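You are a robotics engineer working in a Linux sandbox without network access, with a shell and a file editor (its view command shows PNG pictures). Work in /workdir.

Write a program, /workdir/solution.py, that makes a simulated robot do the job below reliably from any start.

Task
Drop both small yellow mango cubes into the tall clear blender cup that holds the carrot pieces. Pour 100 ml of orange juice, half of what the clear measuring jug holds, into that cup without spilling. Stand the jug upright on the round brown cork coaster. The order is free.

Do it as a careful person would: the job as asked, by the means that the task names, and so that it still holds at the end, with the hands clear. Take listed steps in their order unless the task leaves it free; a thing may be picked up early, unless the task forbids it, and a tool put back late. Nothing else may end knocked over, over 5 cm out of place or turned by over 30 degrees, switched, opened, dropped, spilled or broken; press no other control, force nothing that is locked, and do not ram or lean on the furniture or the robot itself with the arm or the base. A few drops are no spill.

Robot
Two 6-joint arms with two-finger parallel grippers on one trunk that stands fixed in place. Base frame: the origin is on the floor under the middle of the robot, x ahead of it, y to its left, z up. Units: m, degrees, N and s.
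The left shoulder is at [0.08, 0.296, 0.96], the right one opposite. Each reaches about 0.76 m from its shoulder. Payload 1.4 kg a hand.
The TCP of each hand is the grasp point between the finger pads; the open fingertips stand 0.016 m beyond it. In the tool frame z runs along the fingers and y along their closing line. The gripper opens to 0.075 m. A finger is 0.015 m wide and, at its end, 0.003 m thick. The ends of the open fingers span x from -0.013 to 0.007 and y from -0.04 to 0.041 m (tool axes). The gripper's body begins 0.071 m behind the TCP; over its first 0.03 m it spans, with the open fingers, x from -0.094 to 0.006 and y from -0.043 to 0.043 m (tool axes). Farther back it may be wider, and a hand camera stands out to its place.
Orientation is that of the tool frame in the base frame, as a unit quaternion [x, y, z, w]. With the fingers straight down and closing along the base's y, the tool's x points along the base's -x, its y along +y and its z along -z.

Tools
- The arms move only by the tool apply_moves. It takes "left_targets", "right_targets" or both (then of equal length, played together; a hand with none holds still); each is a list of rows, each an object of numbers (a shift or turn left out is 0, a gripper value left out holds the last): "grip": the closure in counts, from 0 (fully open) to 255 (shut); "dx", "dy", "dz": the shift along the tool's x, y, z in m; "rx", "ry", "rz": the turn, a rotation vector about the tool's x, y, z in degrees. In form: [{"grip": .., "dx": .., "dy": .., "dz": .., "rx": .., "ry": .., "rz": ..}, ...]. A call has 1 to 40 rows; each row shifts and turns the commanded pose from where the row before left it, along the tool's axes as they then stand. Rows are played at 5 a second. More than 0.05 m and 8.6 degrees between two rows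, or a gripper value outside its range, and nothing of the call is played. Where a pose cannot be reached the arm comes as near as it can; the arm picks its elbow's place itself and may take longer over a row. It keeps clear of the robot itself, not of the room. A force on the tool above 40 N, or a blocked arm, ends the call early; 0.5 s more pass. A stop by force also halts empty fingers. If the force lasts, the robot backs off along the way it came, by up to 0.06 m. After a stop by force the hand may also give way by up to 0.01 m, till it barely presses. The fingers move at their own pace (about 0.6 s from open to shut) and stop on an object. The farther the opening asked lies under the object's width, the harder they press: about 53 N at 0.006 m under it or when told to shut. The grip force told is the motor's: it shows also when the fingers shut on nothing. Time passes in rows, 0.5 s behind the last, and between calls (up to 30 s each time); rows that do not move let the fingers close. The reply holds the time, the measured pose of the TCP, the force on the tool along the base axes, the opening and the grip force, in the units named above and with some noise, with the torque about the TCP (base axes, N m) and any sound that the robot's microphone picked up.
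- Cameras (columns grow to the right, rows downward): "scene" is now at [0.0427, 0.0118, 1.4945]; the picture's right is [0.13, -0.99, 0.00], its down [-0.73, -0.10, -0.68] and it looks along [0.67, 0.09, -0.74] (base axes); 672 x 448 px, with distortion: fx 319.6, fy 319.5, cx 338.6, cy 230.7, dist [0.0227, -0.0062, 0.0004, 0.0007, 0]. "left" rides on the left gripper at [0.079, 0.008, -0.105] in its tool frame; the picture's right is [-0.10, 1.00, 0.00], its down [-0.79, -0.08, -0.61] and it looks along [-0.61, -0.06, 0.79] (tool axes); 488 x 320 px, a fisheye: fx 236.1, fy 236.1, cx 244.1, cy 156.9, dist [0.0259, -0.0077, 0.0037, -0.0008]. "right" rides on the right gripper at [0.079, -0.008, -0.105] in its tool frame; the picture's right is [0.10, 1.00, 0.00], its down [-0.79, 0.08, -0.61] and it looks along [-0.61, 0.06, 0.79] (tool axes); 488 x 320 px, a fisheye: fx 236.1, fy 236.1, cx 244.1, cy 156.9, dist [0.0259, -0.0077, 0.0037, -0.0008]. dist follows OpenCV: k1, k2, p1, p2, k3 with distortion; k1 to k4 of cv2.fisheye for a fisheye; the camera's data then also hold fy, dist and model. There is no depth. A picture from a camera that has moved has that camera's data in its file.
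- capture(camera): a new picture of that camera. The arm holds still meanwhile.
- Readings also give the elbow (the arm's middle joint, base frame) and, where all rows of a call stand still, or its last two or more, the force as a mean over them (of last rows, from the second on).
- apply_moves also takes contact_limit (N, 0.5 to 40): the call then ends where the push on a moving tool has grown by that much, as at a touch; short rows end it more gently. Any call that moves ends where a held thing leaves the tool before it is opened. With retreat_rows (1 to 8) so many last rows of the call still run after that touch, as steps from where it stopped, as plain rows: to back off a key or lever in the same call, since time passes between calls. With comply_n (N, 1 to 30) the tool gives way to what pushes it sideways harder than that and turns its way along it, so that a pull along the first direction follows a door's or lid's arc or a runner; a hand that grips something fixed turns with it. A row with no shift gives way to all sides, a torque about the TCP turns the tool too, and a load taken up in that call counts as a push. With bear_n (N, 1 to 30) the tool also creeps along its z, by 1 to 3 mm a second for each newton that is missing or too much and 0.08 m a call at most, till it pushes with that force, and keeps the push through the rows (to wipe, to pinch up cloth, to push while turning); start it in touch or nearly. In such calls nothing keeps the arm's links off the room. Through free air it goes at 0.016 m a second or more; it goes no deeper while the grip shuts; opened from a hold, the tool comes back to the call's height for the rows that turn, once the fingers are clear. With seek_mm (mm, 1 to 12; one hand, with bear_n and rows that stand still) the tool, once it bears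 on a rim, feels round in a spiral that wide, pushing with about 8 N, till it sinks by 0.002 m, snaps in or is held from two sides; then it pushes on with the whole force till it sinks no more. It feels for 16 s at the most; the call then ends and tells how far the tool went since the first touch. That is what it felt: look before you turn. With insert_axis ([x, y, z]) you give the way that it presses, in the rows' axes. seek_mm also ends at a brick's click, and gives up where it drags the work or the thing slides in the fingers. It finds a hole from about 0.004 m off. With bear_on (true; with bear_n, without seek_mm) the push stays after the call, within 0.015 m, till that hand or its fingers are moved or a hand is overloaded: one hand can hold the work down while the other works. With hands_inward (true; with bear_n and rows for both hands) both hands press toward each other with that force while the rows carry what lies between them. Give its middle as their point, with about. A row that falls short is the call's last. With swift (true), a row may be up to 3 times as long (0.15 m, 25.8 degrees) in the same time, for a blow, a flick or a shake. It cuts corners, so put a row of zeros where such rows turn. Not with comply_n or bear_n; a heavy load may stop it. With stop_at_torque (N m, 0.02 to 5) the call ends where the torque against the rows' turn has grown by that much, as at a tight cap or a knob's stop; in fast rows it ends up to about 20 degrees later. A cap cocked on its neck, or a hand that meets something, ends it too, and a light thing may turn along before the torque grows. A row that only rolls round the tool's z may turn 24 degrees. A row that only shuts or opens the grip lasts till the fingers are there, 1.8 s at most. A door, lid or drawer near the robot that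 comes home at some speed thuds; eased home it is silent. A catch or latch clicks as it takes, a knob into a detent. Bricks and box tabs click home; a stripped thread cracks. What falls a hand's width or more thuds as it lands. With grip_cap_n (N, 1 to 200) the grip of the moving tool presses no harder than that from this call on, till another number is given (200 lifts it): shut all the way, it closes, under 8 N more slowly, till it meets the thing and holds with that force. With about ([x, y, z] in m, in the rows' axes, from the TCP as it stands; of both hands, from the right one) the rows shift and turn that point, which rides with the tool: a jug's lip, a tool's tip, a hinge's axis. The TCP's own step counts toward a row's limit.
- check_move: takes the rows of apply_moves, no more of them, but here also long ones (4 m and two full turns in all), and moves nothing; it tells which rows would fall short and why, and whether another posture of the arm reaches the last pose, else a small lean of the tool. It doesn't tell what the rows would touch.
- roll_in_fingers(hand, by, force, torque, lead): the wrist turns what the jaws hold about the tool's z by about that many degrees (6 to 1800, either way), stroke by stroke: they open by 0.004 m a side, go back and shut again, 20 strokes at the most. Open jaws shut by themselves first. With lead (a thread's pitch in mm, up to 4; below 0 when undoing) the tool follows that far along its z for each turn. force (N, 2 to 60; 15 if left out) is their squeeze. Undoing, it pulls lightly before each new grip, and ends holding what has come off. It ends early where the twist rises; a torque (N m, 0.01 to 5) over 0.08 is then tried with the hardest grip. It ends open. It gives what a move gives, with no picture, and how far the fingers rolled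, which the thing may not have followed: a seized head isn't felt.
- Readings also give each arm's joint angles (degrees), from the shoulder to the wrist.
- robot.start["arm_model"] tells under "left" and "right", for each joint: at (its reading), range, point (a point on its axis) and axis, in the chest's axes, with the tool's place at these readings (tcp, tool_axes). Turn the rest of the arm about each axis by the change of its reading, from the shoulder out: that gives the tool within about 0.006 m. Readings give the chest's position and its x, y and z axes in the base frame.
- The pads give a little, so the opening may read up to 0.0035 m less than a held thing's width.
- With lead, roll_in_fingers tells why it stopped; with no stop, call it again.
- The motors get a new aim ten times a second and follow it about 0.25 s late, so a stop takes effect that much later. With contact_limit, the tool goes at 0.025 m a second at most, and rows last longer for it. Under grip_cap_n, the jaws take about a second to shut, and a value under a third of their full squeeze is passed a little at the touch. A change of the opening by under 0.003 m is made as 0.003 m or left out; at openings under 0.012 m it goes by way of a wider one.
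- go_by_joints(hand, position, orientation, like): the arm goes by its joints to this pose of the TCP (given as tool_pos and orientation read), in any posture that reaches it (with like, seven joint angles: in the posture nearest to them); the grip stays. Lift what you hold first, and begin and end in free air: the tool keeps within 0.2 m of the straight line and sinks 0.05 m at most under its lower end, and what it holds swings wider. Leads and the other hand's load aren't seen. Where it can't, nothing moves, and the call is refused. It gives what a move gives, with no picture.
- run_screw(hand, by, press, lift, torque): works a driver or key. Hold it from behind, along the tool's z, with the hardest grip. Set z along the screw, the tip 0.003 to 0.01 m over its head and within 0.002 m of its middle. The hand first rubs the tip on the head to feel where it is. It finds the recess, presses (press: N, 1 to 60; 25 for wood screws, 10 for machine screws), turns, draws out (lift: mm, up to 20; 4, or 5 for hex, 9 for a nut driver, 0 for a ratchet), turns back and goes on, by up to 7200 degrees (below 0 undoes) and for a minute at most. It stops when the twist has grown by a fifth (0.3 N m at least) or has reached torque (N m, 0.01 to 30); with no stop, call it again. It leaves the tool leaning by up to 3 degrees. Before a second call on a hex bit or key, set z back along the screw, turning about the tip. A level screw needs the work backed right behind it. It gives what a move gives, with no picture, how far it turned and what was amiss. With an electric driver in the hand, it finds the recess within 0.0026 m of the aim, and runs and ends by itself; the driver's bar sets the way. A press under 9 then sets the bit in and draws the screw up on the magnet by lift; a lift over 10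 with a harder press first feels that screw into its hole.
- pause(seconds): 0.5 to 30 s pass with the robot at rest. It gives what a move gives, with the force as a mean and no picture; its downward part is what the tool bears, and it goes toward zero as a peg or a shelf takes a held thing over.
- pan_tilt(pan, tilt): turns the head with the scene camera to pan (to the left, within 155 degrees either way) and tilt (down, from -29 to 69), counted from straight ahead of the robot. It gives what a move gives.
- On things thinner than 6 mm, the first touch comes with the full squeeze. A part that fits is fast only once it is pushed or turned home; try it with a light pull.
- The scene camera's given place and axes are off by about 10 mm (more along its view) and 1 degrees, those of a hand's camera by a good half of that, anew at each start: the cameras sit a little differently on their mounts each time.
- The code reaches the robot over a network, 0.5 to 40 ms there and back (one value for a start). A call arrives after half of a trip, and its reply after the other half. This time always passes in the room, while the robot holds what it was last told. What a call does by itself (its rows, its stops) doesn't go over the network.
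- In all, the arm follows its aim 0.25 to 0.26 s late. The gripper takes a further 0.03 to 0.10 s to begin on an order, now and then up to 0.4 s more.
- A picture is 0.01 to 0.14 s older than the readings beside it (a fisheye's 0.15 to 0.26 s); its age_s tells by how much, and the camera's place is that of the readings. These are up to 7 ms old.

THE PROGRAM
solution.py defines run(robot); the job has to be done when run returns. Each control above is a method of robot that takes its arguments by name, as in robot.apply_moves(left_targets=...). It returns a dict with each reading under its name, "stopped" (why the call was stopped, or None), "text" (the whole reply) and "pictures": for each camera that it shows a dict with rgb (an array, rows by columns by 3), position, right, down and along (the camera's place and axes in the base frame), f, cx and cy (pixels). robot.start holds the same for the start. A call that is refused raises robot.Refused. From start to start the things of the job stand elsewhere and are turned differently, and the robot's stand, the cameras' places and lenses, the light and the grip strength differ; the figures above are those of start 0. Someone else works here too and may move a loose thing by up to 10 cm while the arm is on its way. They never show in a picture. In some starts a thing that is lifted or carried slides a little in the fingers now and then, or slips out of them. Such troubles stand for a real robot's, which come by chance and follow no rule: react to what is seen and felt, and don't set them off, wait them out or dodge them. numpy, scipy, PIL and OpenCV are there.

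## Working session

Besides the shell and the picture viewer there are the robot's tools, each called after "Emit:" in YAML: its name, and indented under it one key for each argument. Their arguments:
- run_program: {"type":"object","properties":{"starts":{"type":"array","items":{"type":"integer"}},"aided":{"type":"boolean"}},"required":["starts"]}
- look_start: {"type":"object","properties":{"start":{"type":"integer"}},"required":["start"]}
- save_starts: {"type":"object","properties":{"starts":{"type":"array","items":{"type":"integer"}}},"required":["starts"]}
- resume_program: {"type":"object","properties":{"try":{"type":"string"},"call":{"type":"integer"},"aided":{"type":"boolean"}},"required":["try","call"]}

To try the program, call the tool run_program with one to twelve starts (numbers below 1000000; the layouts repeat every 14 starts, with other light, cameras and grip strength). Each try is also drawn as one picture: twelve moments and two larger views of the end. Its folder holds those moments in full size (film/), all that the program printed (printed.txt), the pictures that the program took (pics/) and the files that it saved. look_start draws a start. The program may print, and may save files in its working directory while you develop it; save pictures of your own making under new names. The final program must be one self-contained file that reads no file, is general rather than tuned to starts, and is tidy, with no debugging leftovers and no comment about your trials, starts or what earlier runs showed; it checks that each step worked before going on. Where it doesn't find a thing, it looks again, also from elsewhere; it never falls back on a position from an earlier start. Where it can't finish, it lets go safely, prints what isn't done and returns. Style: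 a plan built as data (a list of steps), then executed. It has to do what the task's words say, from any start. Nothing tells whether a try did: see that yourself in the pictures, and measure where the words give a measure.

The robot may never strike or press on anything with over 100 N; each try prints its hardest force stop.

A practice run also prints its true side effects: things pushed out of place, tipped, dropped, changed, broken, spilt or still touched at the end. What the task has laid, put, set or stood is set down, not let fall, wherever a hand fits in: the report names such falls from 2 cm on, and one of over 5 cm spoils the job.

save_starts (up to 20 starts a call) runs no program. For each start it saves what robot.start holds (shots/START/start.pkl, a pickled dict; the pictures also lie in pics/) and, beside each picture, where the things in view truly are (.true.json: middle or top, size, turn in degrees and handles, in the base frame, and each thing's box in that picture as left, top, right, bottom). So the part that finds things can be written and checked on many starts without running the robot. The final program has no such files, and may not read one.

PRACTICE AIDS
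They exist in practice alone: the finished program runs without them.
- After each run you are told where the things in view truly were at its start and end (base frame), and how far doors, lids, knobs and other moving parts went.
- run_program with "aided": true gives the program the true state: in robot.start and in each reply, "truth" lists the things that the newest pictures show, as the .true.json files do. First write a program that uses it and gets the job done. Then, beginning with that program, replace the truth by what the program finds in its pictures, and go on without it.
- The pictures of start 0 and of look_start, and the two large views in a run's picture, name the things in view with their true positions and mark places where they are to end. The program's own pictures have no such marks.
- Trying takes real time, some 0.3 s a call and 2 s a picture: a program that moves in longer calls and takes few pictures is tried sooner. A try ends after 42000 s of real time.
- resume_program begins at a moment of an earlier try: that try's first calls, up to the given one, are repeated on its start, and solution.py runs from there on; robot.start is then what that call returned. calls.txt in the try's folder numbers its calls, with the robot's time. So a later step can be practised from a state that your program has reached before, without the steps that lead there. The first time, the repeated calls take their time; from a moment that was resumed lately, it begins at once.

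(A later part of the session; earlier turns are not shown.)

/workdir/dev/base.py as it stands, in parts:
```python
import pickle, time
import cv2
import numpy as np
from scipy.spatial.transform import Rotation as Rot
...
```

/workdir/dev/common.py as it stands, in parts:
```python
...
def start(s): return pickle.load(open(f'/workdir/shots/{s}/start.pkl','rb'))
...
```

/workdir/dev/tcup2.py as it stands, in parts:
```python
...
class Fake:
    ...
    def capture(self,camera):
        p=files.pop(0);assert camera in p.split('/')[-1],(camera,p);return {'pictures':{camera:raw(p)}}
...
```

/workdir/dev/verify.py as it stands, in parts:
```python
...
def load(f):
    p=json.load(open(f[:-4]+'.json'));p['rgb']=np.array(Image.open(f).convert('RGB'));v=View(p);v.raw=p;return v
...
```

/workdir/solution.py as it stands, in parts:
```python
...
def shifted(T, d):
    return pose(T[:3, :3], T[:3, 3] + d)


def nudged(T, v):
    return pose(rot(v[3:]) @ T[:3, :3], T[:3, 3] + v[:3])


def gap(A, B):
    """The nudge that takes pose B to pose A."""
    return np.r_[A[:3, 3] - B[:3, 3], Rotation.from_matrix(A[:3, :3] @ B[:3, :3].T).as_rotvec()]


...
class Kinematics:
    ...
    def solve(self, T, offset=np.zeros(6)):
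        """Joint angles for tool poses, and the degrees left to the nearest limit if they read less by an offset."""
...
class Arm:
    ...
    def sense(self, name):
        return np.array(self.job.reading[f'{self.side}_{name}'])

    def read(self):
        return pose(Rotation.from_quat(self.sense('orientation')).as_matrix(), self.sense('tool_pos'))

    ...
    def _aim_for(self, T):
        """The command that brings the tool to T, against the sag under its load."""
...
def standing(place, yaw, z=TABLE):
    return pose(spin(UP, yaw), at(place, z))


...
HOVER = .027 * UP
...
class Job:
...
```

```bash
cd /workdir; for r in 015 016 017 018 019 020 021 022 023 055 056 057 058; do for d in runs/${r}_*; do echo "== $d"; head -c 900 $d/printed.txt | cut -c1-200; done; done; cat dev/jugtest.py; cat dev/resume.py; cat runs/055_*/solution.py | head -40
```

```text
== runs/015_start5
122.0 0.0076 51.1 [0.4981, 0.3214, 1.051] None ([0.519, 0.27, 0.973], 21.0, 1)
124.6 0.0073 50.5 [0.4997, 0.3225, 1.08] None ([0.52, 0.275, 0.998], 21.0, 2)
127.2 0.0 39.0 [0.5198, 0.3132, 1.1156] stopped in row 4 (left hand): the held thing left the tool; the commanded pose is now the measured one ([0.544, 0.273, 0.996], 41.0, 14)
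129.9 0.0 39.1 [0.459, 0.3133, 1.1217] None ([0.526, 0.31, 0.972], 10.0, 0)
Traceback (most recent call last):
  File "solution.py", line 14, in run
    raise_at_end(robot); raise SystemError('test only')
                         ^^^^^^^^^^^^^^^^^^^^^^^^^^^^^^
SystemError: test only
== runs/016_start5
122.0 0.0076 51.1 [0.4981, 0.3214, 1.051] None ([0.519, 0.27, 0.973], 21.0, 1)
124.6 0.0073 50.5 [0.4997, 0.3225, 1.08] None ([0.52, 0.275, 0.998], 21.0, 2)
133.0 0.0073 50.7 [0.5588, 0.3003, 1.0848] None ([0.543, 0.25, 1.009], -20.0, 1)
140.1 0.0073 50.8 [0.5013, 0.3268, 1.0805] None ([0.52, 0.281, 0.998], 21.0, 3)
Traceback (most recent call last):
  File "solution.py", line 14, in run
    raise_at_end(robot); raise SystemError('test only')
                         ^^^^^^^^^^^^^^^^^^^^^^^^^^^^^^
SystemError: test only
== runs/017_start5
123.7 0.0078 36.1  ([69.0, -48.0, 46.0], 21.0, 0)
126.2 0.0076 34.5  ([72.0, -45.0, 48.0], 22.0, 2)
130.2 0.0076 34.6  ([63.0, -49.0, 46.0], -19.0, 1)
132.9 0.0076 34.7  ([72.0, -44.0, 48.0], 22.0, 3)
135.7 0.0076 35.1  ([63.0, -49.0, 47.0], -19.0, 0)
138.4 0.0076 34.6  ([72.0, -44.0, 48.0], 22.0, 2)
141.1 0.0076 34.8  ([63.0, -49.0, 47.0], -19.0, 0)
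143.8 0.0076 35.0  ([72.0, -44.0, 48.0], 22.0, 2)
146.6 0.0076 35.1  ([63.0, -49.0, 47.0], -19.0, 0)
149.3 0.007 32.1  ([71.0, -44.0, 52.0], 23.0, 3)
152.0 0.007 31.9  ([62.0, -50.0, 51.0], -18.0, 2)
154.8 0.007 31.8  ([71.0, -44.0, 51.0], 23.0, 2)
Traceback (most recent call last):
  File "solution.py", line 19, in run
    rais
== runs/018_start5
122.0 0.0076 51.1  ([68.0, -49.0, 46.0], 21.0, 1)
124.6 0.0073 50.5  ([71.0, -46.0, 48.0], 21.0, 2)
130.8 0.0073 50.7  ([62.0, -49.0, 47.0], -20.0, 1)
135.7 0.0073 50.8  ([71.0, -45.0, 47.0], 21.0, 3)
140.7 0.0073 51.2  ([62.0, -49.0, 46.0], -20.0, 1)
145.6 0.0073 50.7  ([71.0, -44.0, 48.0], 21.0, 3)
150.5 0.0073 50.9  ([62.0, -49.0, 47.0], -20.0, 1)
155.4 0.0073 51.1  ([71.0, -44.0, 49.0], 21.0, 3)
158.2 0.0065 51.2  ([59.0, -49.0, 54.0], -17.0, 5)
160.9 0.0065 50.9  ([68.0, -45.0, 55.0], 23.0, 4)
163.7 0.0065 50.7  ([59.0, -49.0, 53.0], -17.0, 5)
166.6 0.0065 51.2  ([68.0, -44.0, 55.0], 24.0, 5)
169.3 0.0065 50.4  ([59.0, -49.0, 54.0], -17.0, 5)
172.0 0.0065 51.1  ([68.0, -45.0, 55.0], 24.0, 4)
174.8 0.0065 51.1  ([59.0, -49.0, 54.0], -17.0, 5)
177.5 0.0059 51.1  ([66.0, -45.0, 60.0], 26.0, 7)
180.2 0.0059 51.3  ([56.0, -50.0, 59.0], -15.0, 8)
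182.9 0.0054 50.2  ([64.0, -46.0, 65.0], 2
== runs/019_start5
123.7 0.0078 36.1  ([69.0, -48.0, 46.0], 21.0, 0)
126.2 0.0076 34.5  ([72.0, -46.0, 47.0], 22.0, 2)
130.3 0.0076 34.6  ([63.0, -49.0, 46.0], -19.0, 0)
133.0 0.0076 34.7  ([73.0, -44.0, 48.0], 22.0, 3)
135.7 0.0076 35.1  ([63.0, -49.0, 47.0], -19.0, 0)
138.4 0.0076 34.6  ([72.0, -44.0, 48.0], 22.0, 3)
141.2 0.0076 34.8  ([62.0, -49.0, 46.0], -19.0, 0)
143.9 0.0076 35.0  ([72.0, -44.0, 48.0], 22.0, 2)
146.6 0.0076 35.1  ([63.0, -49.0, 46.0], -19.0, 0)
149.4 0.0065 29.8  ([70.0, -45.0, 56.0], 25.0, 4)
152.1 0.0065 29.5  ([60.0, -50.0, 55.0], -16.0, 4)
154.8 0.0065 29.5  ([69.0, -45.0, 56.0], 25.0, 4)
157.5 0.0065 30.0  ([60.0, -49.0, 55.0], -16.0, 4)
160.3 0.0065 30.3  ([70.0, -45.0, 56.0], 25.0, 4)
163.0 0.0065 29.2  ([60.0, -50.0, 55.0], -16.0, 4)
165.7 0.0065 29.9  ([69.0, -45.0, 56.0], 25.0, 4)
168.4 0.0065 30.1  ([60.0, -50.0, 55.0], -16.0, 5)
171.2 0.0065 29.0  ([70.0, -45.0, 56.0], 2
== runs/020_start5
soft 123.7 0.0078 36.1 
firm 124.8 0.0078 35.7 
open 125.9 0.0308 0.0 
soft 128.4 0.0078 37.8 
firm 129.6 0.0078 37.6 
open 130.7 0.0308 0.0 
soft 133.0 0.0081 4.4 
firm 134.2 0.0076 37.5 
open 135.3 0.0305 0.0 
soft 137.6 0.0078 26.1 
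firm 138.7 0.0078 26.3 
open 139.9 0.0308 0.0 
pos238 141.2 0.0078 41.7 
open 142.3 0.0308 0.0 
pos240 143.7 0.0078 40.9 
open 144.8 0.0308 0.1 
pos242 146.4 0.0078 30.0 
open 147.5 0.0308 0.1 
Traceback (most recent call last):
  File "solution.py", line 13, in run
    raise SystemError('test only')
SystemError: test only
== runs/021_start23
steps3 5.7/3.2/19 1.9/2.4/20 6.5/2.5/19 3.6/2.6/19 6.6/2.5/19 3.9/2.3/19 6.7/2.5/19 3.6/2.4/18 5.3/2.5/18 6.3/2.6/18 3.5/2.3/19 2.2/2.6/18 1.5/2.9/0 32.0/3.0/0 0.0/3.0/0 31.9/3.0/0 0.2/3.0/0 0.1/3.0/0
shut1 0.0/3.1/0 0.0/3.0/0 32.3/2.9/0 0.2/2.9/0 32.0/3.1/0 0.1/3.1/0 32.7/3.1/0 0.1/2.9/0 0.0/2.9/0 0.0/2.9/0 0.0/2.9/0 0.0/2.9/0 32.7/3.0/0 0.0/2.9/0 30.9/3.0/0 0.1/2.9/0 0.1/2.9/0 32.0/2.9/0 0.0/2.9/
shut2 32.3/3.2/0 31.9/2.9/0 0.0/3.0/0 0.0/2.9/0 0.1/3.0/0 31.5/2.9/0 0.1/2.9/0 31.9/2.9/0 32.4/2.9/0 0.0/3.1/0 0.0/2.9/0 32.4/3.2/0 30.7/2.9/0 32.7/3.0/0 0.0/2.9/0 0.1/3.2/0 31.9/3.1/0 0.0/2.9/0 0.1/2
Traceback (most recent call last):
== runs/022_start23
Traceback (most recent call last):
  File "solution.py", line 21, in run
    go([d, Z]); go([{'grip': 130}, Z], grip_cap_n=200); go([{k: -2 * v for k, v in d.items()}, Z, d])
                                                        ~~^^^^^^^^^^^^^^^^^^^^^^^^^^^^^^^^^^^^^^^^^^^
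  File "solution.py", line 9, in go
    r = robot.apply_moves(right_targets=rows, **k); R.append(r)
Refused: row 1 steps farther than a row can; nothing moved
== runs/023_start22
shut2 3/2.5/22 4/1.7/21 7/2.5/20 6/1.9/20 1/1.7/22 2/1.8/22 2/1.5/22 2/1.5/22 2/1.7/22 2/1.7/22 2/1.8/22 1/1.5/22 2/1.7/22 2/1.5/22 2/1.5/22 1/1.7/22 2/1.7/22 2/1.7/22 2/1.8/22 2/1.5/22 4/1.7/21 1/1.7
shut1 2/1.7/22 1/1.7/22 2/1.7/22 2/1.8/22 2/1.5/22 3/1.7/21 2/1.7/22 1/1.7/22 1/1.8/22 2/1.5/22 1/1.5/22 1/1.7/22 1/1.7/22 1/1.7/22 3/1.7/21 2/1.7/22 1/1.6/22 1/1.7/22 1/1.7/22 1/1.7/22 1/1.7/22 2/1.8
steps3 3/2.4/22 4/2.3/21 8/2.3/20 7/2.3/20 7/2.3/20 7/2.3/20 7/2.6/20 7/2.3/20 7/2.5/20 7/2.3/20 7/2.3/20 7/2.4/20 7/2.2/20 7/2.1/20 6/2.4/21 7/2.3/20 7/2.3/20 7/2.3/
== runs/055_start68
F25 d0 t137.5 | grip 7.1mm 36N dz67 z1 tilt0 | up 4.3mm 24N dz82 z2 tilt1 | shake 4.3mm 25N dz82 z1 tilt1 yaw 118.0
F60 d0 t152.2 | grip 8.0mm 59N dz63 z1 tilt0 | up 7.8mm 59N dz64 z6 tilt6 | shake 3.4mm 59N dz78 z4 tilt4 yaw 120.0
F25 d0.008 t165.1 | grip 9.9mm 28N dz60 z1 tilt1 | up 7.5mm 38N dz60 z2 tilt1 | shake 7.5mm 39N dz61 z2 tilt2 yaw 119.0
F12 d0 t179.8 | grip 8.5mm 9N dz63 z1 tilt1 | up 6.1mm 37N dz66 z14 tilt2 | shake 6.1mm 37N dz66 z13 tilt2 yaw 120.0
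F25 d0 t193.8 | grip 7.1mm 38N dz67 z1 tilt0 | up 7.0mm 37N dz68 z17 tilt4 | shake 2.6mm 25N dz91 z7 tilt7 yaw 122.0
F60 d0 t209.1 | grip 6.5mm 59N dz65 z1 tilt1 | up 6.5mm 59N dz66 z9 tilt5 | shake 6.5mm 59N dz65 z9 tilt5 yaw 121.0
F25 d0.008 t222.9 | grip 9.4mm 36N dz62 z1 tilt1 | up 8.7mm 33N dz66 z7 tilt6 | shake 6.6mm 20N dz64 z7 tilt1 yaw 122.0
F12 d0 t237.8 | grip 6.6mm 35N dz66 z1 tilt0 | up 6.5mm 34N dz67 z12 tilt6 | s
== runs/056_start68
F25 d0 t137.5 | grip 7.1mm 36N dz67 z1 tilt0 | up 7.0mm 34N dz70 z5 tilt5 | shake 7.0mm 34N dz70 z5 tilt5 yaw 110.0
F25 d0 t152.1 | grip 7.1mm 47N dz66 z1 tilt0 | up 7.1mm 47N dz65 z8 tilt6 | shake 7.1mm 47N dz66 z8 tilt6 yaw 110.0
F25 d0 t166.7 | grip 7.1mm 33N dz66 z1 tilt1 | up 7.1mm 33N dz67 z10 tilt6 | shake 7.1mm 33N dz66 z11 tilt6 yaw 110.0
F25 d0 t180.1 | grip 7.1mm 36N dz67 z1 tilt1 | up 7.1mm 35N dz67 z12 tilt6 | shake 7.1mm 35N dz67 z12 tilt5 yaw 110.0
F25 d0 t193.4 | grip 7.3mm 37N dz67 z1 tilt0 | up 7.1mm 37N dz67 z11 tilt6 | shake 7.1mm 37N dz67 z11 tilt6 yaw 109.0
F25 d0 t206.8 | grip 7.3mm 35N dz67 z1 tilt0 | up 7.3mm 35N dz67 z13 tilt6 | shake 7.3mm 35N dz67 z12 tilt6 yaw 110.0
F25 d0 t220.1 | grip 7.3mm 34N dz67 z1 tilt1 | up 7.1mm 33N dz68 z12 tilt5 | shake 7.1mm 34N dz68 z12 tilt5 yaw 110.0
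F25 d0 t234.9 | grip 7.3mm 23N dz67 z1 tilt0 | up 6.6mm 23N dz72 z10 tilt4 | s
== runs/057_start65
(1.15) (1.16) t55 depth -2 open 5.1; (1.24) t59 depth -2 open 5.1; Trying to pour 100 ml of juice into the blender cup: the jug has slid down to the fingertips.
(1.05) t62 depth -2 open 5.1; (1.10) t66 depth -1 open 5.1; (1.70) (1.26) t116 depth 14 open 8.2; (0.61) (0.72) t121 depth 15 open 8.2; (0.61) (0.77) t125 depth 16 open 8.2; (1.53) (0.73) t182 depth 1
(1.01) t195 depth -2 open 4.3; (1.03) t199 depth -2 open 4.7; (1.48) (0.68) (0.95) t260 depth 10 open 8.2; (1.04) t266 depth 14 open 8.2; (1.03) t273 depth 15 open 8.2; (1.17) t285 depth 14 open 8.2; 
Traceback (most recen
== runs/057_start67
(1.67) (1.47) t64 depth 1 open 5.2; (1.29) t68 depth 1 open 5.2; Trying to pour 100 ml of juice into the blender cup: the jug has slid down to the fingertips.
(1.50) t70 depth 2 open 5.2; (1.39) t73 depth 1 open 5.2; (1.42) (0.83) t135 depth -2 open 4.2; (0.89) t138 depth -4 open 4.2; Trying to pour 100 ml of juice into the blender cup: the jug has slid dow
(0.74) t141 depth -3 open 4.2; (0.82) t146 depth -4 open 4.2; (1.46) (1.42) t197 depth 16 open 7.8; (1.27) t200 depth 15 open 7.8; (1.25) t208 depth 16 open 7.8; (1.26) t219 depth 14 open 7.8; (1.32) 
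Traceback (most recent call last):
== runs/057_start71
(0.82) (1.03) t56 depth 1 open 4.4; (0.99) t62 depth 4 open 4.4; (0.87) t75 depth 2 open 4.4; (1.09) t86 depth 3 open 4.1; (0.62) (1.03) t94 depth -4 open 4.1; (0.87) t140 depth -0 open 4.1; (1.02) t1
Traceback (most recent call last):
  File "solution.py", line 1626, in run
    raise SystemError('test only')
SystemError: test only
== runs/058_start71
(0.73) (0.96) t53 depth 8 open 4.6; (1.15) t60 depth -1 open 3.9; Trying to pour 100 ml of juice into the blender cup: the jug has slid down to the fingertips.
(1.35) t65 depth -2 open 3.9; (1.00) t69 depth -3 open 3.9; (1.07) t72 depth -2 open 3.9; (1.09) t76 depth -2 open 3.9; (0.60) (0.93) t137 depth 11 open 7.1; (1.28) t142 depth 11 open 7.1; (1.28) t148
Traceback (most recent call last):
import numpy as np
from scipy.spatial.transform import Rotation
def run(robot):
    R = Rotation.from_quat(robot.start['left_orientation']).as_matrix()
    p0 = np.array(robot.start['left_tool_pos']); last = [robot.start]
    def go(rows, **k):
        last[0] = robot.apply_moves(left_targets=rows, **k); return last[0]
    def rows(d, n):
        v = R.T @ np.array(d, float) / n
        return [dict(dx=v[0], dy=v[1], dz=v[2])] * n
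    def to(p):
        for _ in range(3):
            d = p - last[0]['left_tool_pos']
            if np.linalg.norm(d) < .0015: break
            r = (Rotation.from_quat(last[0]['left_orientation']).inv() * Rotation.from_matrix(R)).as_rotvec(degrees=True) / 4
            go([dict(x, rx=r[0], ry=r[1], rz=r[2]) for x in rows(d, 4)])
    def jug():
        t = robot.capture(camera='scene').get('truth') or []
        t = t.get('things', t) if isinstance(t, dict) else t
        o = [o for o in t if o['name'] == 'measuring jug'][0]
        return np.array(o['centre']), o['tilt'], o['yaw']
    j0 = jug()[0]; shift = np.zeros(3)
    for rep in range(4):
        for force, deep in (25, 0), (60, 0), (25, .008), (12, 0):
            to(p0 + shift - [0, 0, deep]); out = [f'F{force} d{deep} t{last[0]["clock"]}']
            for name, r, k in (('grip', [{'grip': 255}, {'dz': 0}], dict(grip_cap_n=force)), ('up', rows([0, 0, .04], 7), {}),
                               ('shake', rows([-.03, 0, 0], 4) + rows([.03, 0, 0], 4), {})):
                a = go(r, **k); j, tilt, yaw = jug()
                out.append(f"{name} {a['left_opening']*1e3:.1f}mm {a['left_finger_force']:.0f}N dz{(a['left_tool_pos'][2]-j[2])*1e3:.0f} z{(j[2]-j0[2])*1e3:.0f} tilt{tilt}")
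                if a['stopped']: out.append('LOST ' + a['stopped'][:18]); break
            else:
                go(rows([0, 0, -.04], 8))
            go([{'grip': 133}, {'dz': 0}], grip_cap_n=200)
            j, tilt, yaw = jug(); shift = (j - j0) * [1, 1, 0]
            print(' | '.join(out), 'yaw', yaw)
            if tilt > 20: raise SystemError('test only, tipped')
    raise SystemError('test only')

_run = run
def run(robot):
    r = robot.apply_moves(left_targets=[{'grip': 0}] * 6, right_targets=[{'grip': 0}] * 6)
    pics = {s: robot.capture(camera=s)['pictures'][s] for s in ('left', 'right')}
    robot.start = {'arm_model': {'left': {'at': [0.15, 7.87, 0.0, 118.2, 53.51, 90.37, -0.19], 'range': [[-148.0, 173.0], [-88.0, 118.0], [0.0, 0.0], [2.0, 175.0], [-88.0, 88.0], [2.0, 178.0], [-118.0, 118.0]], 'point': [[0.06, 0.3, -0.0409], [0.08, 0.2999, 0.0], [0.08, 0.2999, 0.0], [0.1162, 0.2998, 0.2615], [0.3495, 0.2992, 0.1658], [0.3896, 0.2991, 0.0921], [0.3503, 0.2995, 0.0565]], 'axis': [[0.0, 0.0, -1.0], [0.0026, 1.0, 0.0], [0.0, 0.0, 0.0], [0.0026, 1.0, 0.0], [0.0026, 1.0, 0.0], [1.0, -0.0026, 0.0073], [-0.0073, -0.0064, 1.0]], 'slides': [False, False, False, False, False, False, False], 'tcp': [0.3073, 0.3006, -0.0748], 'tool_axes': [[-1.0, 0.006, -0.0072], [0.0059, 1.0, 0.0064], [0.0073, 0.0064, -1.0]]}, 'right': {'at': [-0.24, 7.97, 0.0, 118.36, 53.55, 90.34, -0.25], 'range': [[-148.0, 173.0], [-88.0, 118.0], [0.0, 0.0], [2.0, 175.0], [-88.0, 88.0], [2.0, 178.0], [-118.0, 118.0]], 'point': [[0.06, -0.3, -0.0409], [0.08, -0.3001, 0.0], [0.08, -0.3001, 0.0], [0.1166, -0.3002, 0.2614], [0.3495, -0.3012, 0.1646], [0.3892, -0.3014, 0.0907], [0.3498, -0.3014, 0.0553]], 'axis': [[0.0, 0.0, 1.0], [0.0042, 1.0, 0.0], [0.0, 0.0, 0.0], [0.0042, 1.0, 0.0], [0.0042, 1.0, 0.0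], [-1.0, 0.0042, -0.002], [0.002, -0.0059, -1.0]], 'slides': [False, False, False, False, False, False, False], 'tcp': [0.306, -0.3022, -0.0757], 'tool_axes': [[-1.0, -0.0002, -0.002], [-0.0002, 1.0, -0.0059], [0.002, -0.0059, -1.0]]}}, **robot.start, **r, 'pictures': pics}
    _run(robot)
import numpy as np
from scipy.spatial.transform import Rotation
def run(robot):
    R = Rotation.from_quat(robot.start['left_orientation']).as_matrix()
    p0 = np.array(robot.start['left_tool_pos']); last = [robot.start]
    def go(rows, **k):
        last[0] = robot.apply_moves(left_targets=rows, **k); return last[0]
    def rows(d, n):
        v = R.T @ np.array(d, float) / n
        return [dict(dx=v[0], dy=v[1], dz=v[2])] * n
    def to(p):
        for _ in range(3):
            d = p - last[0]['left_tool_pos']
            if np.linalg.norm(d) < .0015: break
            r = (Rotation.from_quat(last[0]['left_orientation']).inv() * Rotation.from_matrix(R)).as_rotvec(degrees=True) / 4
            go([dict(x, rx=r[0], ry=r[1], rz=r[2]) for x in rows(d, 4)])
    def jug():
        t = robot.capture(camera='scene').get('truth') or []
        t = t.get('things', t) if isinstance(t, dict) else t
        o = [o for o in t if o['name'] == 'measuring jug'][0]
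        return np.array(o['centre']), o['tilt'], o['yaw']
    j0 = jug()[0]; shift = np.zeros(3)
    for rep in range(4):
        for force, deep in (25, 0), (60, 0), (25, .008), (12, 0):
            to(p0 + shift - [0, 0, deep]); out = [f'F{force} d{deep} t{last[0]["clock"]}']
            for name, r, k in (('grip', [{'grip': 255}, {'dz': 0}], dict(grip_cap_n=force)), ('up', rows([0, 0, .04], 7), {}),
                               ('shake', rows([-.03, 0, 0], 4) + rows([.03, 0, 0], 4), {})):
                a = go(r, **k); j, tilt, yaw = jug()
                out.append(f"{name} {a['left_opening']*1e3:.1f}mm {a['left_finger_force']:.0f}N dz{(a['left_tool_pos'][2]-j[2])*1e3:.0f} z{(j[2]-j0[2])*1e3:.0f} tilt{tilt}")
                if a['stopped']: out.append('LOST ' + a['stopped'][:18]); break
            else:
                go(rows([0, 0, -.04], 8))
            go([{'grip': 133}, {'dz': 0}], grip_cap_n=200)
            j, tilt, yaw = jug(); shift = (j - j0) * [1, 1, 0]
            print(' | '.join(out), 'yaw', yaw)
            if tilt > 20: raise SystemError('test only, tipped')
    raise SystemError('test only')
```

```bash
cd /workdir/dev; cat > probe82.py <<'EOF'

def run(robot):
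    import pickle
    first = pickle.load(open('/workdir/shots/82/start.pkl', 'rb')) if False else None
    pics = {s: robot.capture(camera=s)['pictures'][s] for s in ('left', 'right')}
    robot.start = {'arm_model': MODEL, **robot.start, 'pictures': pics}
    job = Job(robot)
    arm = job.arms[1]
    def jug():
        t = robot.capture(camera='scene').get('truth') or []
        t = t.get('things', t) if isinstance(t, dict) else t
        o = [o for o in t if o['name'] == 'measuring jug']
        return (np.array(o[0]['centre']), o[0]['tilt'], o[0]['yaw']) if o else None
    j = jug(); print(j, arm.read()[:3, 3], np.degrees(arm.kin.solve(arm.read())[0]).round(1), arm.sense('opening'), arm.sense('finger_force'))
    arm.jug, arm.load = inv(arm.read()) @ standing(j[0], 0), 1.
    A = arm.command
    B = arm._aim_for(shifted(arm.goal, HOVER))
    d = gap(B, A); print('aim', (d[:3] * 1e3).round(), np.degrees(d[3:]).round(1))
    n = 8
    aims = [nudged(A, d * k / n) for k in range(n + 1)]
    for P, Q in zip(aims, aims[1:]):
        g = gap(inv(P) @ Q, np.eye(4))
        r = robot.apply_moves(right_targets=[dict(zip(('dx', 'dy', 'dz', 'rx', 'ry', 'rz'), np.r_[g[:3], np.degrees(g[3:])].tolist()))])
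        job.reading = r
        e = gap(arm.read(), A)
        print(r['clock'], r['stopped'], (e[:3] * 1e3).round(), np.degrees(e[3:]).round(1), r['right_opening'], r['right_finger_force'], jug())
    robot.capture(camera='left'); robot.capture(camera='right')
    raise SystemError('test only')
EOF
python3 - <<'EOF'
import pickle
s=pickle.load(open('/workdir/shots/82/start.pkl','rb'))
t=open('/workdir/dev/probe82.py').read().replace("    import pickle\n    first = pickle.load(open('/workdir/shots/82/start.pkl', 'rb')) if False else None\n","")
open('/workdir/dev/probe82.py','w').write('\nMODEL = '+repr(s['arm_model'])+'\n'+t)
EOF
cat parts/*.py probe82.py > ../solution.py
```

```text
(no output)
```

Emit:
resume_program:
  try: "072_start82"
  call: 164
  aided: true

```text
start 82: the program crashed; ended at 267 s after 21 calls; force stops 0; side effects: none; picture: runs/075_start82/film.png
truly, at the start (base frame, m): mango piece middle [0.644, -0.175, 0.933], turned 59.0 degrees; blender cup middle [0.58, 0.049, 0.995], turned -90.0 degrees; mango piece middle [0.717, -0.244, 0.932], turned 142.0 degrees; measuring jug middle [0.618, 0.231, 0.972], turned 108.0 degrees; coaster middle [0.428, 0.021, 0.903], turned 15.0 degrees; top island utensil unit drawer middle [0.602, 0.38, 0.78], slid to 0.0 (shut 0.0, open 0.475); carrot piece middle [0.571, 0.054, 0.938], turned -39.0 degrees; carrot piece middle [0.572, 0.049, 0.915], turned 5.0 degrees; carrot piece middle [0.573, 0.043, 0.961], turned -5.0 degrees; carrot piece middle [0.594, 0.053, 0.914], turned 5.0 degrees; right island crockery cupboard door middle [0.404, -0.319, 0.511], turned to 0.0 degrees (shut 0.0, open 108.0); carrot piece middle [0.598, 0.06, 0.964], turned 22.0 degrees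; carrot piece middle [0.573, 0.036, 0.985], turned 64.0 degrees; second island utensil unit drawer middle [0.602, 0.38, 0.636], slid to 0.0 (shut 0.0, open 0.475); carrot piece middle [0.592, 0.034, 0.941], turned 12.0 degrees
truly, at the end (base frame, m): mango piece middle [0.579, 0.059, 0.987], turned 76.0 degrees; blender cup middle [0.58, 0.049, 0.995], turned -90.0 degrees; mango piece middle [0.58, 0.075, 0.975], turned 115.0 degrees; measuring jug middle [0.41, 0.174, 0.972], turned 105.0 degrees; coaster middle [0.428, 0.021, 0.903], turned 15.0 degrees; carrot piece middle [0.573, 0.036, 0.985], turned 64.0 degrees; carrot piece middle [0.573, 0.043, 0.961], turned -5.0 degrees; carrot piece middle [0.571, 0.054, 0.938], turned -39.0 degrees; carrot piece middle [0.598, 0.06, 0.964], turned 22.0 degrees; top island utensil unit drawer middle [0.602, 0.38, 0.78], slid to 0.0 (shut 0.0, open 0.475)
truly, parts that move: top island utensil unit drawer slides from 0 (shut) to 475 (open) mm: 0 at the start, 0 to 0 on the way, 0 at the end; right island crockery cupboard door turns from 0 (shut) to 108 (open) degrees: 0 at the start, 0 to 0 on the way, 0 at the end; second island utensil unit drawer slides from 0 (shut) to 475 (open) mm: 0 at the start, 0 to 0 on the way, 0 at the end; peeler swivel turns from -30 (shut) to 30 (open) degrees: 18.7 at the start, 18.7 to 18.7 on the way, 18.7 at the end
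(array([0.419, 0.19 , 0.973]), 0, 101.0) [0.3736 0.2256 1.0498] [ 62.9  35.1  63.5  19.4 -16.1   9.3] 0.007 33.1
aim [ 5.  4. 63.] [ 4.6 -3.5 -0.4]
262.2 None [-1. -2.  1.] [-0.6  0.5  0.2] 0.007 32.9 (array([0.416, 0.188, 0.973]), 1, 101.0)
262.9 None [-3. -3.  1.] [-1.1  0.8  0.4] 0.007 33.7 (array([0.414, 0.186, 0.973]), 1, 101.0)
263.6 None [-4. -4.  2.] [-1.5  1.1  0.4] 0.007 33.1 (array([0.412, 0.185, 0.974]), 2, 101.0)
264.4 None [-4. -4.  8.] [-1.3  1.1  0.7] 0.007 32.8 (array([0.412, 0.186, 0.98 ]), 2, 101.0)
265.1 None [-5. -3. 11.] [-0.9  1.1  0.6] 0.007 32.7 (array([0.412, 0.187, 0.983]), 2, 101.0)
265.9 None [-3.  4. 38.] [ 2.1 -0.8  0.4] 0.008 0.0 (array([0.409, 0.18 , 0.975]), 1, 106.0)
266.7 stopped in row 1 (right hand): the held thing left the tool; the commanded pose is now the measured one [-1.  4. 41.] [ 2.7 -1.5  0.4] 0.0 44.9 (array([0.41 , 0.174, 0.972]), 0, 105.0)
267.4 None [-0.  5. 50.] [ 3.5 -1.9  0.3] 0.0 44.9 (array([0.41 , 0.174, 0.972]), 0, 105.0)
Traceback (most recent call last):
  File "solution.py", line 1639, in run
    raise SystemError('test only')
SystemError: test only
```

```bash
cd /workdir; cat dev/parts/*.py > solution.py; for s in 79 81 85; do echo == $s; grep -v '^ \|Traceback' runs/072_start$s/printed.txt; done; ls runs/072_start85/pics | grep png | tr '\n' ' '
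```

```text
== 79
[9 s] stale cube by [-28.  18.]
Trying to drop both mango cubes into the blender cup: the mango cube is not where it seemed to be.
[114 s] stale cup by [-45. -29.]
Trying to drop both mango cubes into the blender cup: the blender cup has moved.
[157 s] stale jug by [ 77. -31.]
Trying to pour 100 ml of juice into the blender cup: the jug is no longer where it was.
[204 s] stale cup by [26. 11.]
Trying to pour 100 ml of juice into the blender cup: the jug cannot be tipped over the cup from this hold.
Trying to pour 100 ml of juice into the blender cup: the blender cup has moved.
Trying to pour 100 ml of juice into the blender cup: the blender cup has moved.
Cubes dropped: 2. Juice poured, as seen in the jug: 98 ml.
SystemError: test only
== 81
[9 s] stale cube by [ 0. 15.]
Trying to drop both mango cubes into the blender cup: the fingers did not get the mango cube.
Trying to drop both mango cubes into the blender cup: the mango cube is not where it seemed to be.
[173 s] stale cup by [-32. -14.]
Trying to drop both mango cubes into the blender cup: the blender cup has moved.
[215 s] stale jug by [-37.  13.]
Trying to pour 100 ml of juice into the blender cup: the jug is no longer where it was.
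[270 s] stale cup by [ 22. -90.]
Trying to pour 100 ml of juice into the blender cup: the blender cup has moved.
Trying to pour 100 ml of juice into the blender cup: the blender cup is not to be seen.
Trying to pour 100 ml of juice into the blender cup: the blender cup is not to be seen.
Not done: pour 100 ml of juice into the blender cup.
Trying to stand the jug on the coaster: the blender cup is not to be seen.
Trying to stand the jug on the coaster: the blender cup is not to be seen.
Not done: stand the jug on the coaster.
Cubes dropped: 2. Juice poured, as seen in the jug: 0 ml.
SystemError: test only
== 85
[9 s] stale cube by [12. 54.]
Trying to drop both mango cubes into the blender cup: the mango cube is not where it seemed to be.
Trying to drop both mango cubes into the blender cup: the fingers did not get the mango cube.
[154 s] stale cup by [ 20. -95.]
Trying to drop both mango cubes into the blender cup: the blender cup has moved.
[195 s] stale jug by [-24.  -1.]
Trying to pour 100 ml of juice into the blender cup: the jug is no longer where it was.
[247 s] stale cup by [ -8. -38.]
Trying to pour 100 ml of juice into the blender cup: the jug has slid down to the fingertips.
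Trying to pour 100 ml of juice into the blender cup: stopped in row 8 (left hand): the held thing left the tool; the commanded pose is now the measured one.
Trying to pour 100 ml of juice into the blender cup: the jug is no longer where it was.
Trying to pour 100 ml of juice into the blender cup: the jug is no longer where it was.
Trying to pour 100 ml of juice into the blender cup: the jug's handle is not to be made out.
Trying to pour 100 ml of juice into the blender cup: the jug is no longer where it was.
Trying to pour 100 ml of juice into the blender cup: the jug's handle is not to be made out.
Trying to pour 100 ml of juice into the blender cup: the jug's handle is not to be made out.
Trying to pour 100 ml of juice into the blender cup: the jug's handle is not to be made out.
Not done: pour 100 ml of juice into the blender cup.
Trying to stand the jug on the coaster: the jug's handle is not to be made out.
Trying to stand the jug on the coaster: the jug's handle is not to be made out.
Trying to stand the jug on the coaster: the jug's handle is not to be made out.
Trying to stand the jug on the coaster: the jug is no longer where it was.
Cubes dropped: 2. Juice poured, as seen in the jug: 0 ml.
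SystemError: test only
000_left.png 000_right.png 000_scene.png 001_left.png 003_left.png 005_left.png 006_right.png 009_right.png 011_right.png 013_scene.png 014_scene.png 018_right.png 020_scene.png 023_right.png 030_right.png 068_scene.png 072_right.png 076_right.png 095_right.png 096_scene.png 103_scene.png 105_right.png 110_right.png 129_right.png 130_scene.png 132_scene.png 135_right.png 136_scene.png 143_scene.png 144_scene.png 145_scene.png 148_left.png 151_left.png 156_left.png 157_scene.png 158_right.png 161_scene.png 162_scene.png 165_left.png 167_left.png 172_left.png 173_scene.png 174_right.png 179_left.png 186_left.png 188_left.png 191_left.png 196_left.png 199_left.png 203_left.png 215_scene.png 216_scene.png 219_right.png 221_right.png 226_left.png 227_scene.png 228_right.png 232_left.png 236_left.png 242_scene.png 243_scene.png 245_right.png 247_right.png 249_right.png 251_right.png 253_right.png 256_right.png 258_right.png 260_right.png 265_left.png 267_left.png 272_right.png 273_scene.png 274_left.png 277_scene.png 278_scene.png 281_right.png 283_right.png 285_right.png 287_right.png 289_right.png 291_right.png 294_right.png 296_right.png 299_left.png 301_left.png 304_left.png 306_left.png 308_left.png 310_left.png 316_right.png 317_scene.png 318_left.png 321_scene.png 322_scene.png 325_right.png 327_right.png 329_right.png 331_right.png 333_right.png 335_right.png 337_right.png 340_right.png 343_left.png 345_left.png 347_left.png 349_left.png 351_left.png 354_left.png 358_scene.png 359_scene.png 361_right.png 363_right.png 365_right.png 367_right.png 369_right.png 371_right.png 373_right.png 375_right.png 380_left.png 382_left.png 384_left.png 386_left.png 388_left.png 390_left.png 396_right.png 397_scene.png 398_left.png 401_scene.png 402_scene.png 405_right.png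 407_right.png 409_right.png 411_right.png 413_right.png 415_right.png 417_right.png 419_right.png 423_left.png 425_left.png 427_left.png 429_left.png 431_left.png 433_left.png 435_scene.png 436_scene.png 438_right.png 440_right.png 442_right.png 444_right.png 446_right.png 448_right.png 450_right.png 452_right.png 456_left.png 458_left.png 460_left.png 462_left.png 464_left.png 466_left.png 470_scene.png 471_scene.png 473_right.png 475_right.png 477_right.png 479_right.png 481_right.png 483_right.png 485_right.png 487_right.png 492_left.png 494_left.png 496_left.png 498_left.png 500_left.png 502_left.png 506_scene.png 507_scene.png 509_right.png 511_right.png 513_right.png 515_right.png 517_right.png 519_right.png 521_right.png 523_right.png 527_left.png 530_left.png 532_left.png 534_left.png 536_left.png 538_left.png 542_scene.png 543_scene.png 544_scene.png 546_right.png 548_right.png 550_right.png 552_right.png 554_right.png 556_right.png 558_right.png 560_right.png 564_left.png 566_left.png 568_left.png 571_left.png 573_left.png 575_left.png 579_scene.png 580_scene.png 581_scene.png 583_right.png 585_right.png 587_right.png 589_right.png 591_right.png 593_right.png 595_right.png 597_right.png 601_left.png 603_left.png 605_left.png 607_left.png 610_left.png 612_left.png 616_scene.png 617_scene.png 618_scene.png 620_right.png 622_right.png 624_right.png 626_right.png 628_right.png 630_right.png 634_left.png 635_scene.png 636_right.png 639_scene.png 640_scene.png 641_scene.png 643_right.png 645_right.png 647_right.png 649_right.png 651_right.png 653_right.png 655_right.png 657_right.png 661_left.png 666_left.png 667_scene.png 668_right.png 674_left.png 679_left.png 681_left.png 683_left.png 685_left.png 688_left.png 696_scene.png 697_scene.png 698_scene.png 701_left.png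 703_left.png 707_left.png 708_scene.png 709_right.png 713_left.png 718_left.png 720_scene.png 721_left.png 726_left.png 736_scene.png 
```

View /workdir/runs/072_start85/film.png

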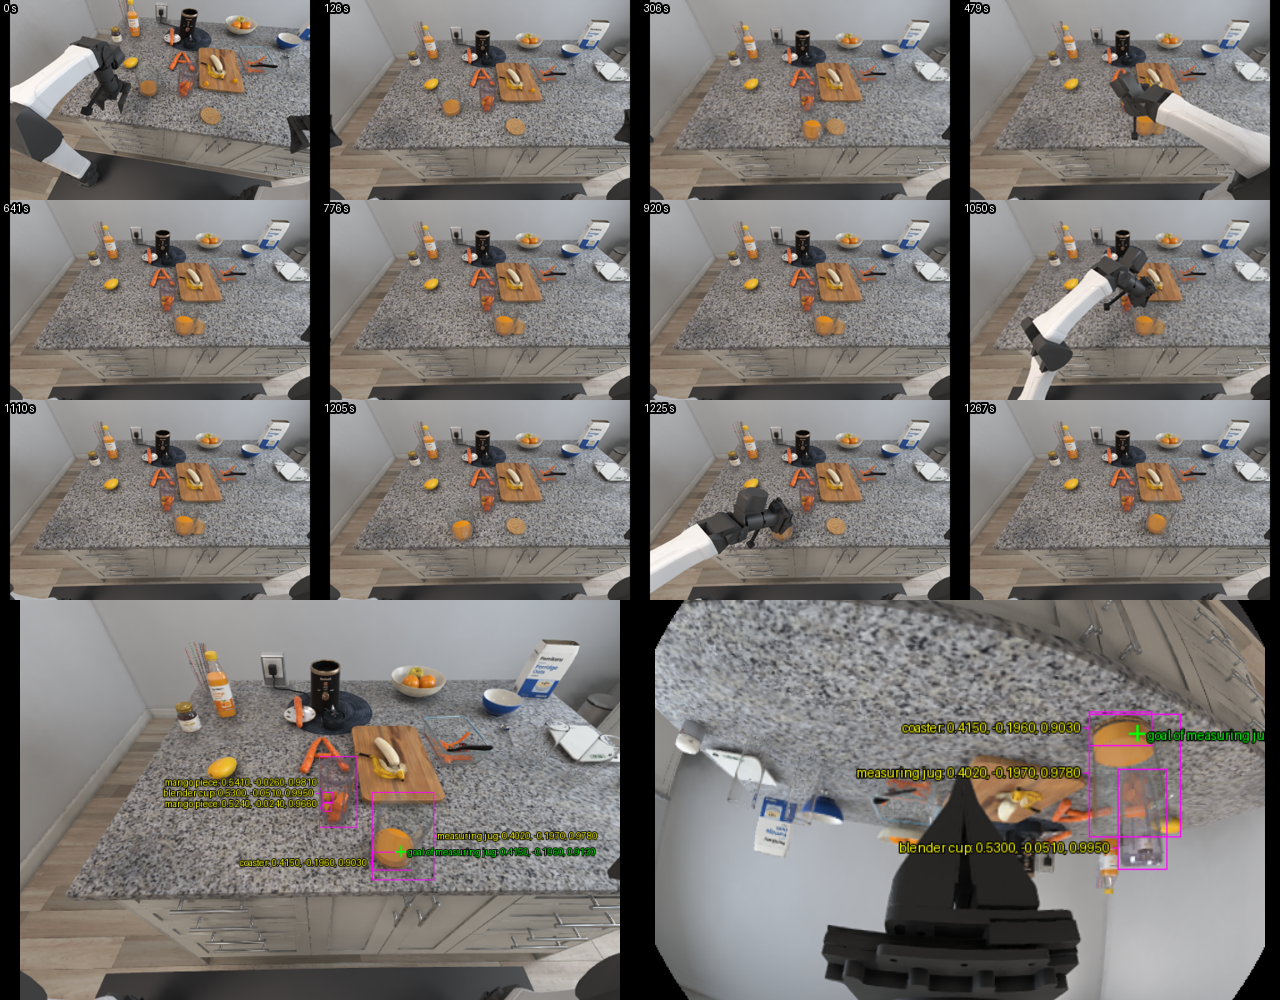

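```bash
cd /workdir/dev; cat parts/20_view.py
```

```text
# ---------------------------------------------------------------- pictures and the map

CELL = .002
GRID = np.stack(np.broadcast_arrays(np.arange(.24, 1.1, CELL)[:, None], np.arange(-.8, .9, CELL), TABLE), -1)


def blur(image, sigma):
    return cv2.GaussianBlur(image, (0, 0), sigma)


def sample(image, uv):
    uv = np.asarray(uv, np.float32)
    out = cv2.remap(image, uv.reshape(-1, uv.shape[-2], 2), None, cv2.INTER_LINEAR)
    return out.reshape(uv.shape[:-1] + image.shape[2:])


def hit(T, rays, z=TABLE):
    d = rays @ T[:3, :3].T
    return T[:3, 3] + d * ((z - T[2, 3]) / np.minimum(d[:, 2], -1e-3))[:, None]


class View:
    """A picture with its lens, the camera pose that was told, and the pose T that was found."""

    def __init__(self, picture):
        self.rgb = np.asarray(picture['rgb'], np.float32)
        self.fisheye = picture.get('model') == 'fisheye'
        self.f = np.array([picture['f'], picture.get('fy', picture['f'])])
        self.c = np.array([picture['cx'], picture['cy']])
        self.dist = np.array(picture.get('dist', np.zeros(5)), float)
        axes = np.array([picture['right'], picture['down'], picture['along']]).T
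        self.told = pose(Rotation.from_matrix(axes).as_matrix(), picture['position'])
        self.T = self.told.copy()
        self.ties = None
        soft = blur(self.rgb, 1.5)
        grey = np.ptp(soft, axis=2) / (soft.max(2) + 20) < .27
        dark = ndimage.binary_opening((soft.max(2) < 72) & grey, np.ones((9, 9)))
        self.hidden = ndimage.maximum_filter(dark, 7).astype(np.float32)        # by the robot's hands
        self.stone = ndimage.minimum_filter(grey & ~dark, 5).astype(np.float32)
        cast = self.rgb[self.stone > 0].sum(0) + 1
        self.rgb = self.rgb * (cast.mean() / cast)
        r, g, b = np.moveaxis(blur(self.rgb, .6), 2, 0)
        light = (r + g + b) / 3 + 20
        self.warm = (r - b) / light                 # high on juice, cork, wood and fruit
        self.tint = ((r + b) / 2 - g) / light       # purple and red are above 0, green and yellow below

    def pixels(self, X, T=None):
        T, d = self.T if T is None else T, self.dist
        x, y, z = np.moveaxis((np.asarray(X) - T[:3, 3]) @ T[:3, :3], -1, 0)
        if self.fisheye:
            r = np.hypot(x, y) + 1e-9
            a = np.minimum(np.arctan2(r, z), 1.5)
            k = a * np.polyval([*d[::-1], 1], a * a) / r
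            return np.stack([x * k, y * k], -1) * self.f + self.c
        z = np.maximum(z, .5 * np.hypot(x, y) + 1e-9)
        x, y = x / z, y / z
        b = x * x + y * y
        k = np.polyval([d[4], d[1], d[0], 1], b) + 2 * (d[2] * y + d[3] * x)
        return np.stack([x * k + d[3] * b, y * k + d[2] * b], -1) * self.f + self.c

    def rays(self, uv):
        K = np.array([[self.f[0], 0, self.c[0]], [0, self.f[1], self.c[1]], [0, 0, 1]])
        flat = (cv2.fisheye if self.fisheye else cv2).undistortPoints(
            np.asarray(uv, float).reshape(-1, 1, 2), K, self.dist).reshape(-1, 2)
        d = np.c_[flat, np.ones(len(flat))]
        return d / norm(d, axis=1)[:, None]

    def plan(self, image, z=TABLE):
        """An image of this view as seen from above, for things at height z."""
        return sample(image, self.pixels(GRID + (z - TABLE) * UP))

    def grain(self):
        """The counter's speckles as seen from above, and where they show."""
        uv, d = self.pixels(GRID), GRID - self.T[:3, 3]
        sharp = (d * d).sum(-1) < -.009 * d[..., 2] * self.f[0]
        seen = ((sample(self.stone, uv) > .9) & sharp).astype(np.float32)
        g = sample(self.rgb.mean(2), uv) * seen
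        g = (blur(g, 1.1) / (blur(seen, 1.1) + 1e-4) - blur(g, 4) / (blur(seen, 4) + 1e-4)) * seen
        return g / np.sqrt(blur(g * g, 8) + 4), seen


def peak_offset(before, top, after):
    return .5 * (after - before) / np.maximum(2 * top - before - after, 1e-9)


def match_grain(ours, theirs, reach, least, half=12):
    """Pairs of counter points at which two plans show the same speckles."""
    size = 2 * half + 1
    cells = np.argwhere(cv2.blur(ours[1] * theirs[1], (size, size))[::6, ::6] > .8) * 6
    A, B, pairs = np.pad(ours[0], half), np.pad(theirs[0], reach + half), []
    for i, j in cells[::len(cells) // 500 + 1]:
        patch, area = A[i:i + size, j:j + size], B[i:i + size + 2 * reach, j:j + size + 2 * reach]
        score = cv2.matchTemplate(area, patch, cv2.TM_CCORR)
        _, top, _, (x, y) = cv2.minMaxLoc(score)
        if top > least * norm(patch) * norm(area[y:y + size, x:x + size]) and 0 < min(x, y) and max(x, y) < 2 * reach:
            move = [y + peak_offset(*score[y - 1:y + 2, x]) - reach, x + peak_offset(*score[y, x - 1:x + 2]) - reach, 0]
            pairs.append([GRID[i, j], GRID[i, j] + CELL * np.array(move)])
    return np.array(pairs).reshape(-1, 2, 3)


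class Map:
    """The counter as one picture shows it."""

    def __init__(self, view):
        self.view, self.grain = view, view.grain()

    def locate(self, view):
        """Correct a view's pose by its speckles; False, with the pose left as it was, if too few agree."""
        guess = view.T
        side = np.cross(UP, guess[:3, 2])
        for rise, nod in (0, 0), (0, .05), (0, -.05), (-.012, 0), (.012, 0), (0, .1), (0, -.1):
            view.T = nudged(guess, np.r_[rise * UP, nod * side / norm(side)])
            if all(self._refine(view, guess, reach) for reach in (20, 8, 3, 2)):
                return True
        view.T, view.ties = guess, None
        return False

    def _refine(self, view, guess, reach):
        pairs = match_grain(view.grain(), self.grain, reach, .45 if reach > 3 else .55)
        if len(pairs) >= 12 and reach > 3:
            pairs = pairs[cv2.findHomography(pairs[:, 0, :2], pairs[:, 1, :2], cv2.RANSAC, .003)[1].ravel() > 0]
        if len(pairs) < 12:
            return False
        rays, spread = view.rays(view.pixels(pairs[:, 0])), np.repeat([.0075, .035], 3)

        def misfit(x):
            d = put(inv(nudged(guess, x)), pairs[:, 1])
            far = norm(d, axis=1)[:, None]
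            return np.r_[((d - rays * far) / (.0004 + .001 * far)).ravel(), x / spread]

        fit = least_squares(misfit, gap(view.T, guess), loss='cauchy', f_scale=2, x_scale=spread)
        good = norm(fit.fun[:-6].reshape(-1, 3), axis=1) < 2.5
        view.T = nudged(guess, fit.x)
        view.ties = rays[good], self.view.rays(self.view.pixels(pairs[:, 1]))[good]
        return reach > 3 or good.sum() > max(40, .6 * len(good))

    def level(self, views):
        """Correct the map's own camera pose, so that all views agree on one flat counter."""
        views = [v for v in views if v.ties]
        noise = [.001 + .0004 / norm(hit(self.view.T, v.ties[1]) - v.T[:3, 3], axis=1)[:, None] for v in views]

        def misfit(x):
            eye, out = nudged(self.view.told, x[:6]), [x[:6] / np.repeat([.008, .012], 3)]
            for v, y, sigma in zip(views, x[6:].reshape(-1, 6), noise):
                d = put(inv(nudged(v.told, y)), hit(eye, v.ties[1]))
                out += [((d / norm(d, axis=1)[:, None] - v.ties[0]) / sigma).ravel(), y / np.repeat([.008, .05], 3)]
            return np.concatenate(out)

        fit = least_squares(misfit, np.concatenate([gap(v.T, v.told) for v in [self.view] + views]))
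        for v, y in zip([self.view] + views, fit.x.reshape(-1, 6)):
            v.T = nudged(v.told, y)
        self.grain = self.view.grain()


def find_mount(views, told, opening):
    """A hand camera's pose in the tool frame, from the outline of the open fingers."""
    points, outward = [], []
    for side in 1, -1:
        y = side * opening / 2
        points += [np.linspace([.0065, y + side * .0075, -.005], [.0065, y + side * .0225, -.047], 20),
                   np.linspace([-.001, y, .0095], [-.028, y, -.0185], 20)]
        outward += [[0, side, 0]] * 20 + [[0, -side, 0]] * 20
    points, outward, shift = np.concatenate(points), np.array(outward), np.zeros(3)
    light = np.mean([np.log(np.clip(v.rgb.max(2), 30, 130)) for v in views], 0)
    for step, n in (.002, 9), (.001, 3), (.0003, 4):
        grid = np.mgrid[-n:n + 1, -n:n + 1, -n:n + 1].reshape(3, -1).T * [step, step, 2 * step]
        tries, image = shift + grid @ told[:3, :3].T, blur(light, max(.6, step * 1000))
        outside, inside = (sample(image, views[0].pixels(points + k * outward - tries[:, None], told))
                           for k in (max(step, .0006), -max(step, .0006)))
        shift = tries[(outside - inside).mean(1).argmax()]
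    return shifted(told, shift)


def find_edges(view, image, uv, reach, least, n=80):
    """Where an image falls off near the outline of these pixels: the points and their outward normals."""
    hull = cv2.convexHull(uv.astype(np.float32))[:, 0].astype(float)
    side = np.roll(hull, -1, 0) - hull
    run = np.r_[0, np.cumsum(norm(side, axis=1))]
    along = (np.arange(n) + .5) * run[-1] / n
    i = np.searchsorted(run, along) - 1
    tangent = side[i] / norm(side[i], axis=1)[:, None]
    point, normal = hull[i] + tangent * (along - run[i])[:, None], tangent[:, ::-1] * [1, -1]
    out = np.arange(-reach - 1, reach + 1.01, .5)
    profile = np.mean([sample(image, (point + k * tangent)[:, None] + normal[:, None] * out[:, None])
                       for k in (-1, 0, 1)], 0)
    fall = -2 * ndimage.gaussian_filter1d(profile, 2, axis=1, order=1, mode='nearest')
    k = fall[:, 2:-2].argmax(1) + 2
    before, top, after = (fall[np.arange(n), k + j] for j in (-1, 0, 1))
    edge = point + normal * (out[k] + .5 * peak_offset(before, top, after))[:, None]
    ok = (top > least) & (top >= before) & (top >= after)
    ok &= (edge > 3).all(1) & (edge < np.array(image.shape[::-1]) - 4).all(1)
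    ok &= sample(view.hidden, edge) == 0
    return edge[ok], normal[ok]


def fit_outline(sights, shape, guess, spread, reaches=(8, 4, 2.5), least=.03):
    """Fit a convex shape to its outline in (view, image) pairs: its parameters, and the share of outline seen."""
    guess, spread = np.array(guess, float), np.array(spread, float)

    def pixels_off(y):
        X = shape(y)
        return np.concatenate([(view.pixels(X) @ n.T).max(0) - (e * n).sum(1) for view, e, n in edges])

    def misfit(y):
        off = 5 * pixels_off(y) / reach
        return np.r_[np.sign(off) * np.sqrt(np.log1p(off ** 2)) * reach / 5, .7 * (y - guess) / spread]

    x = guess
    for reach in reaches:
        edges = [(view, *find_edges(view, image, view.pixels(shape(x)), reach, least)) for view, image in sights]
        x = least_squares(misfit, x, x_scale=spread).x
    return x, (np.abs(pixels_off(x)) < 1).sum() / 80 / len(sights)
```

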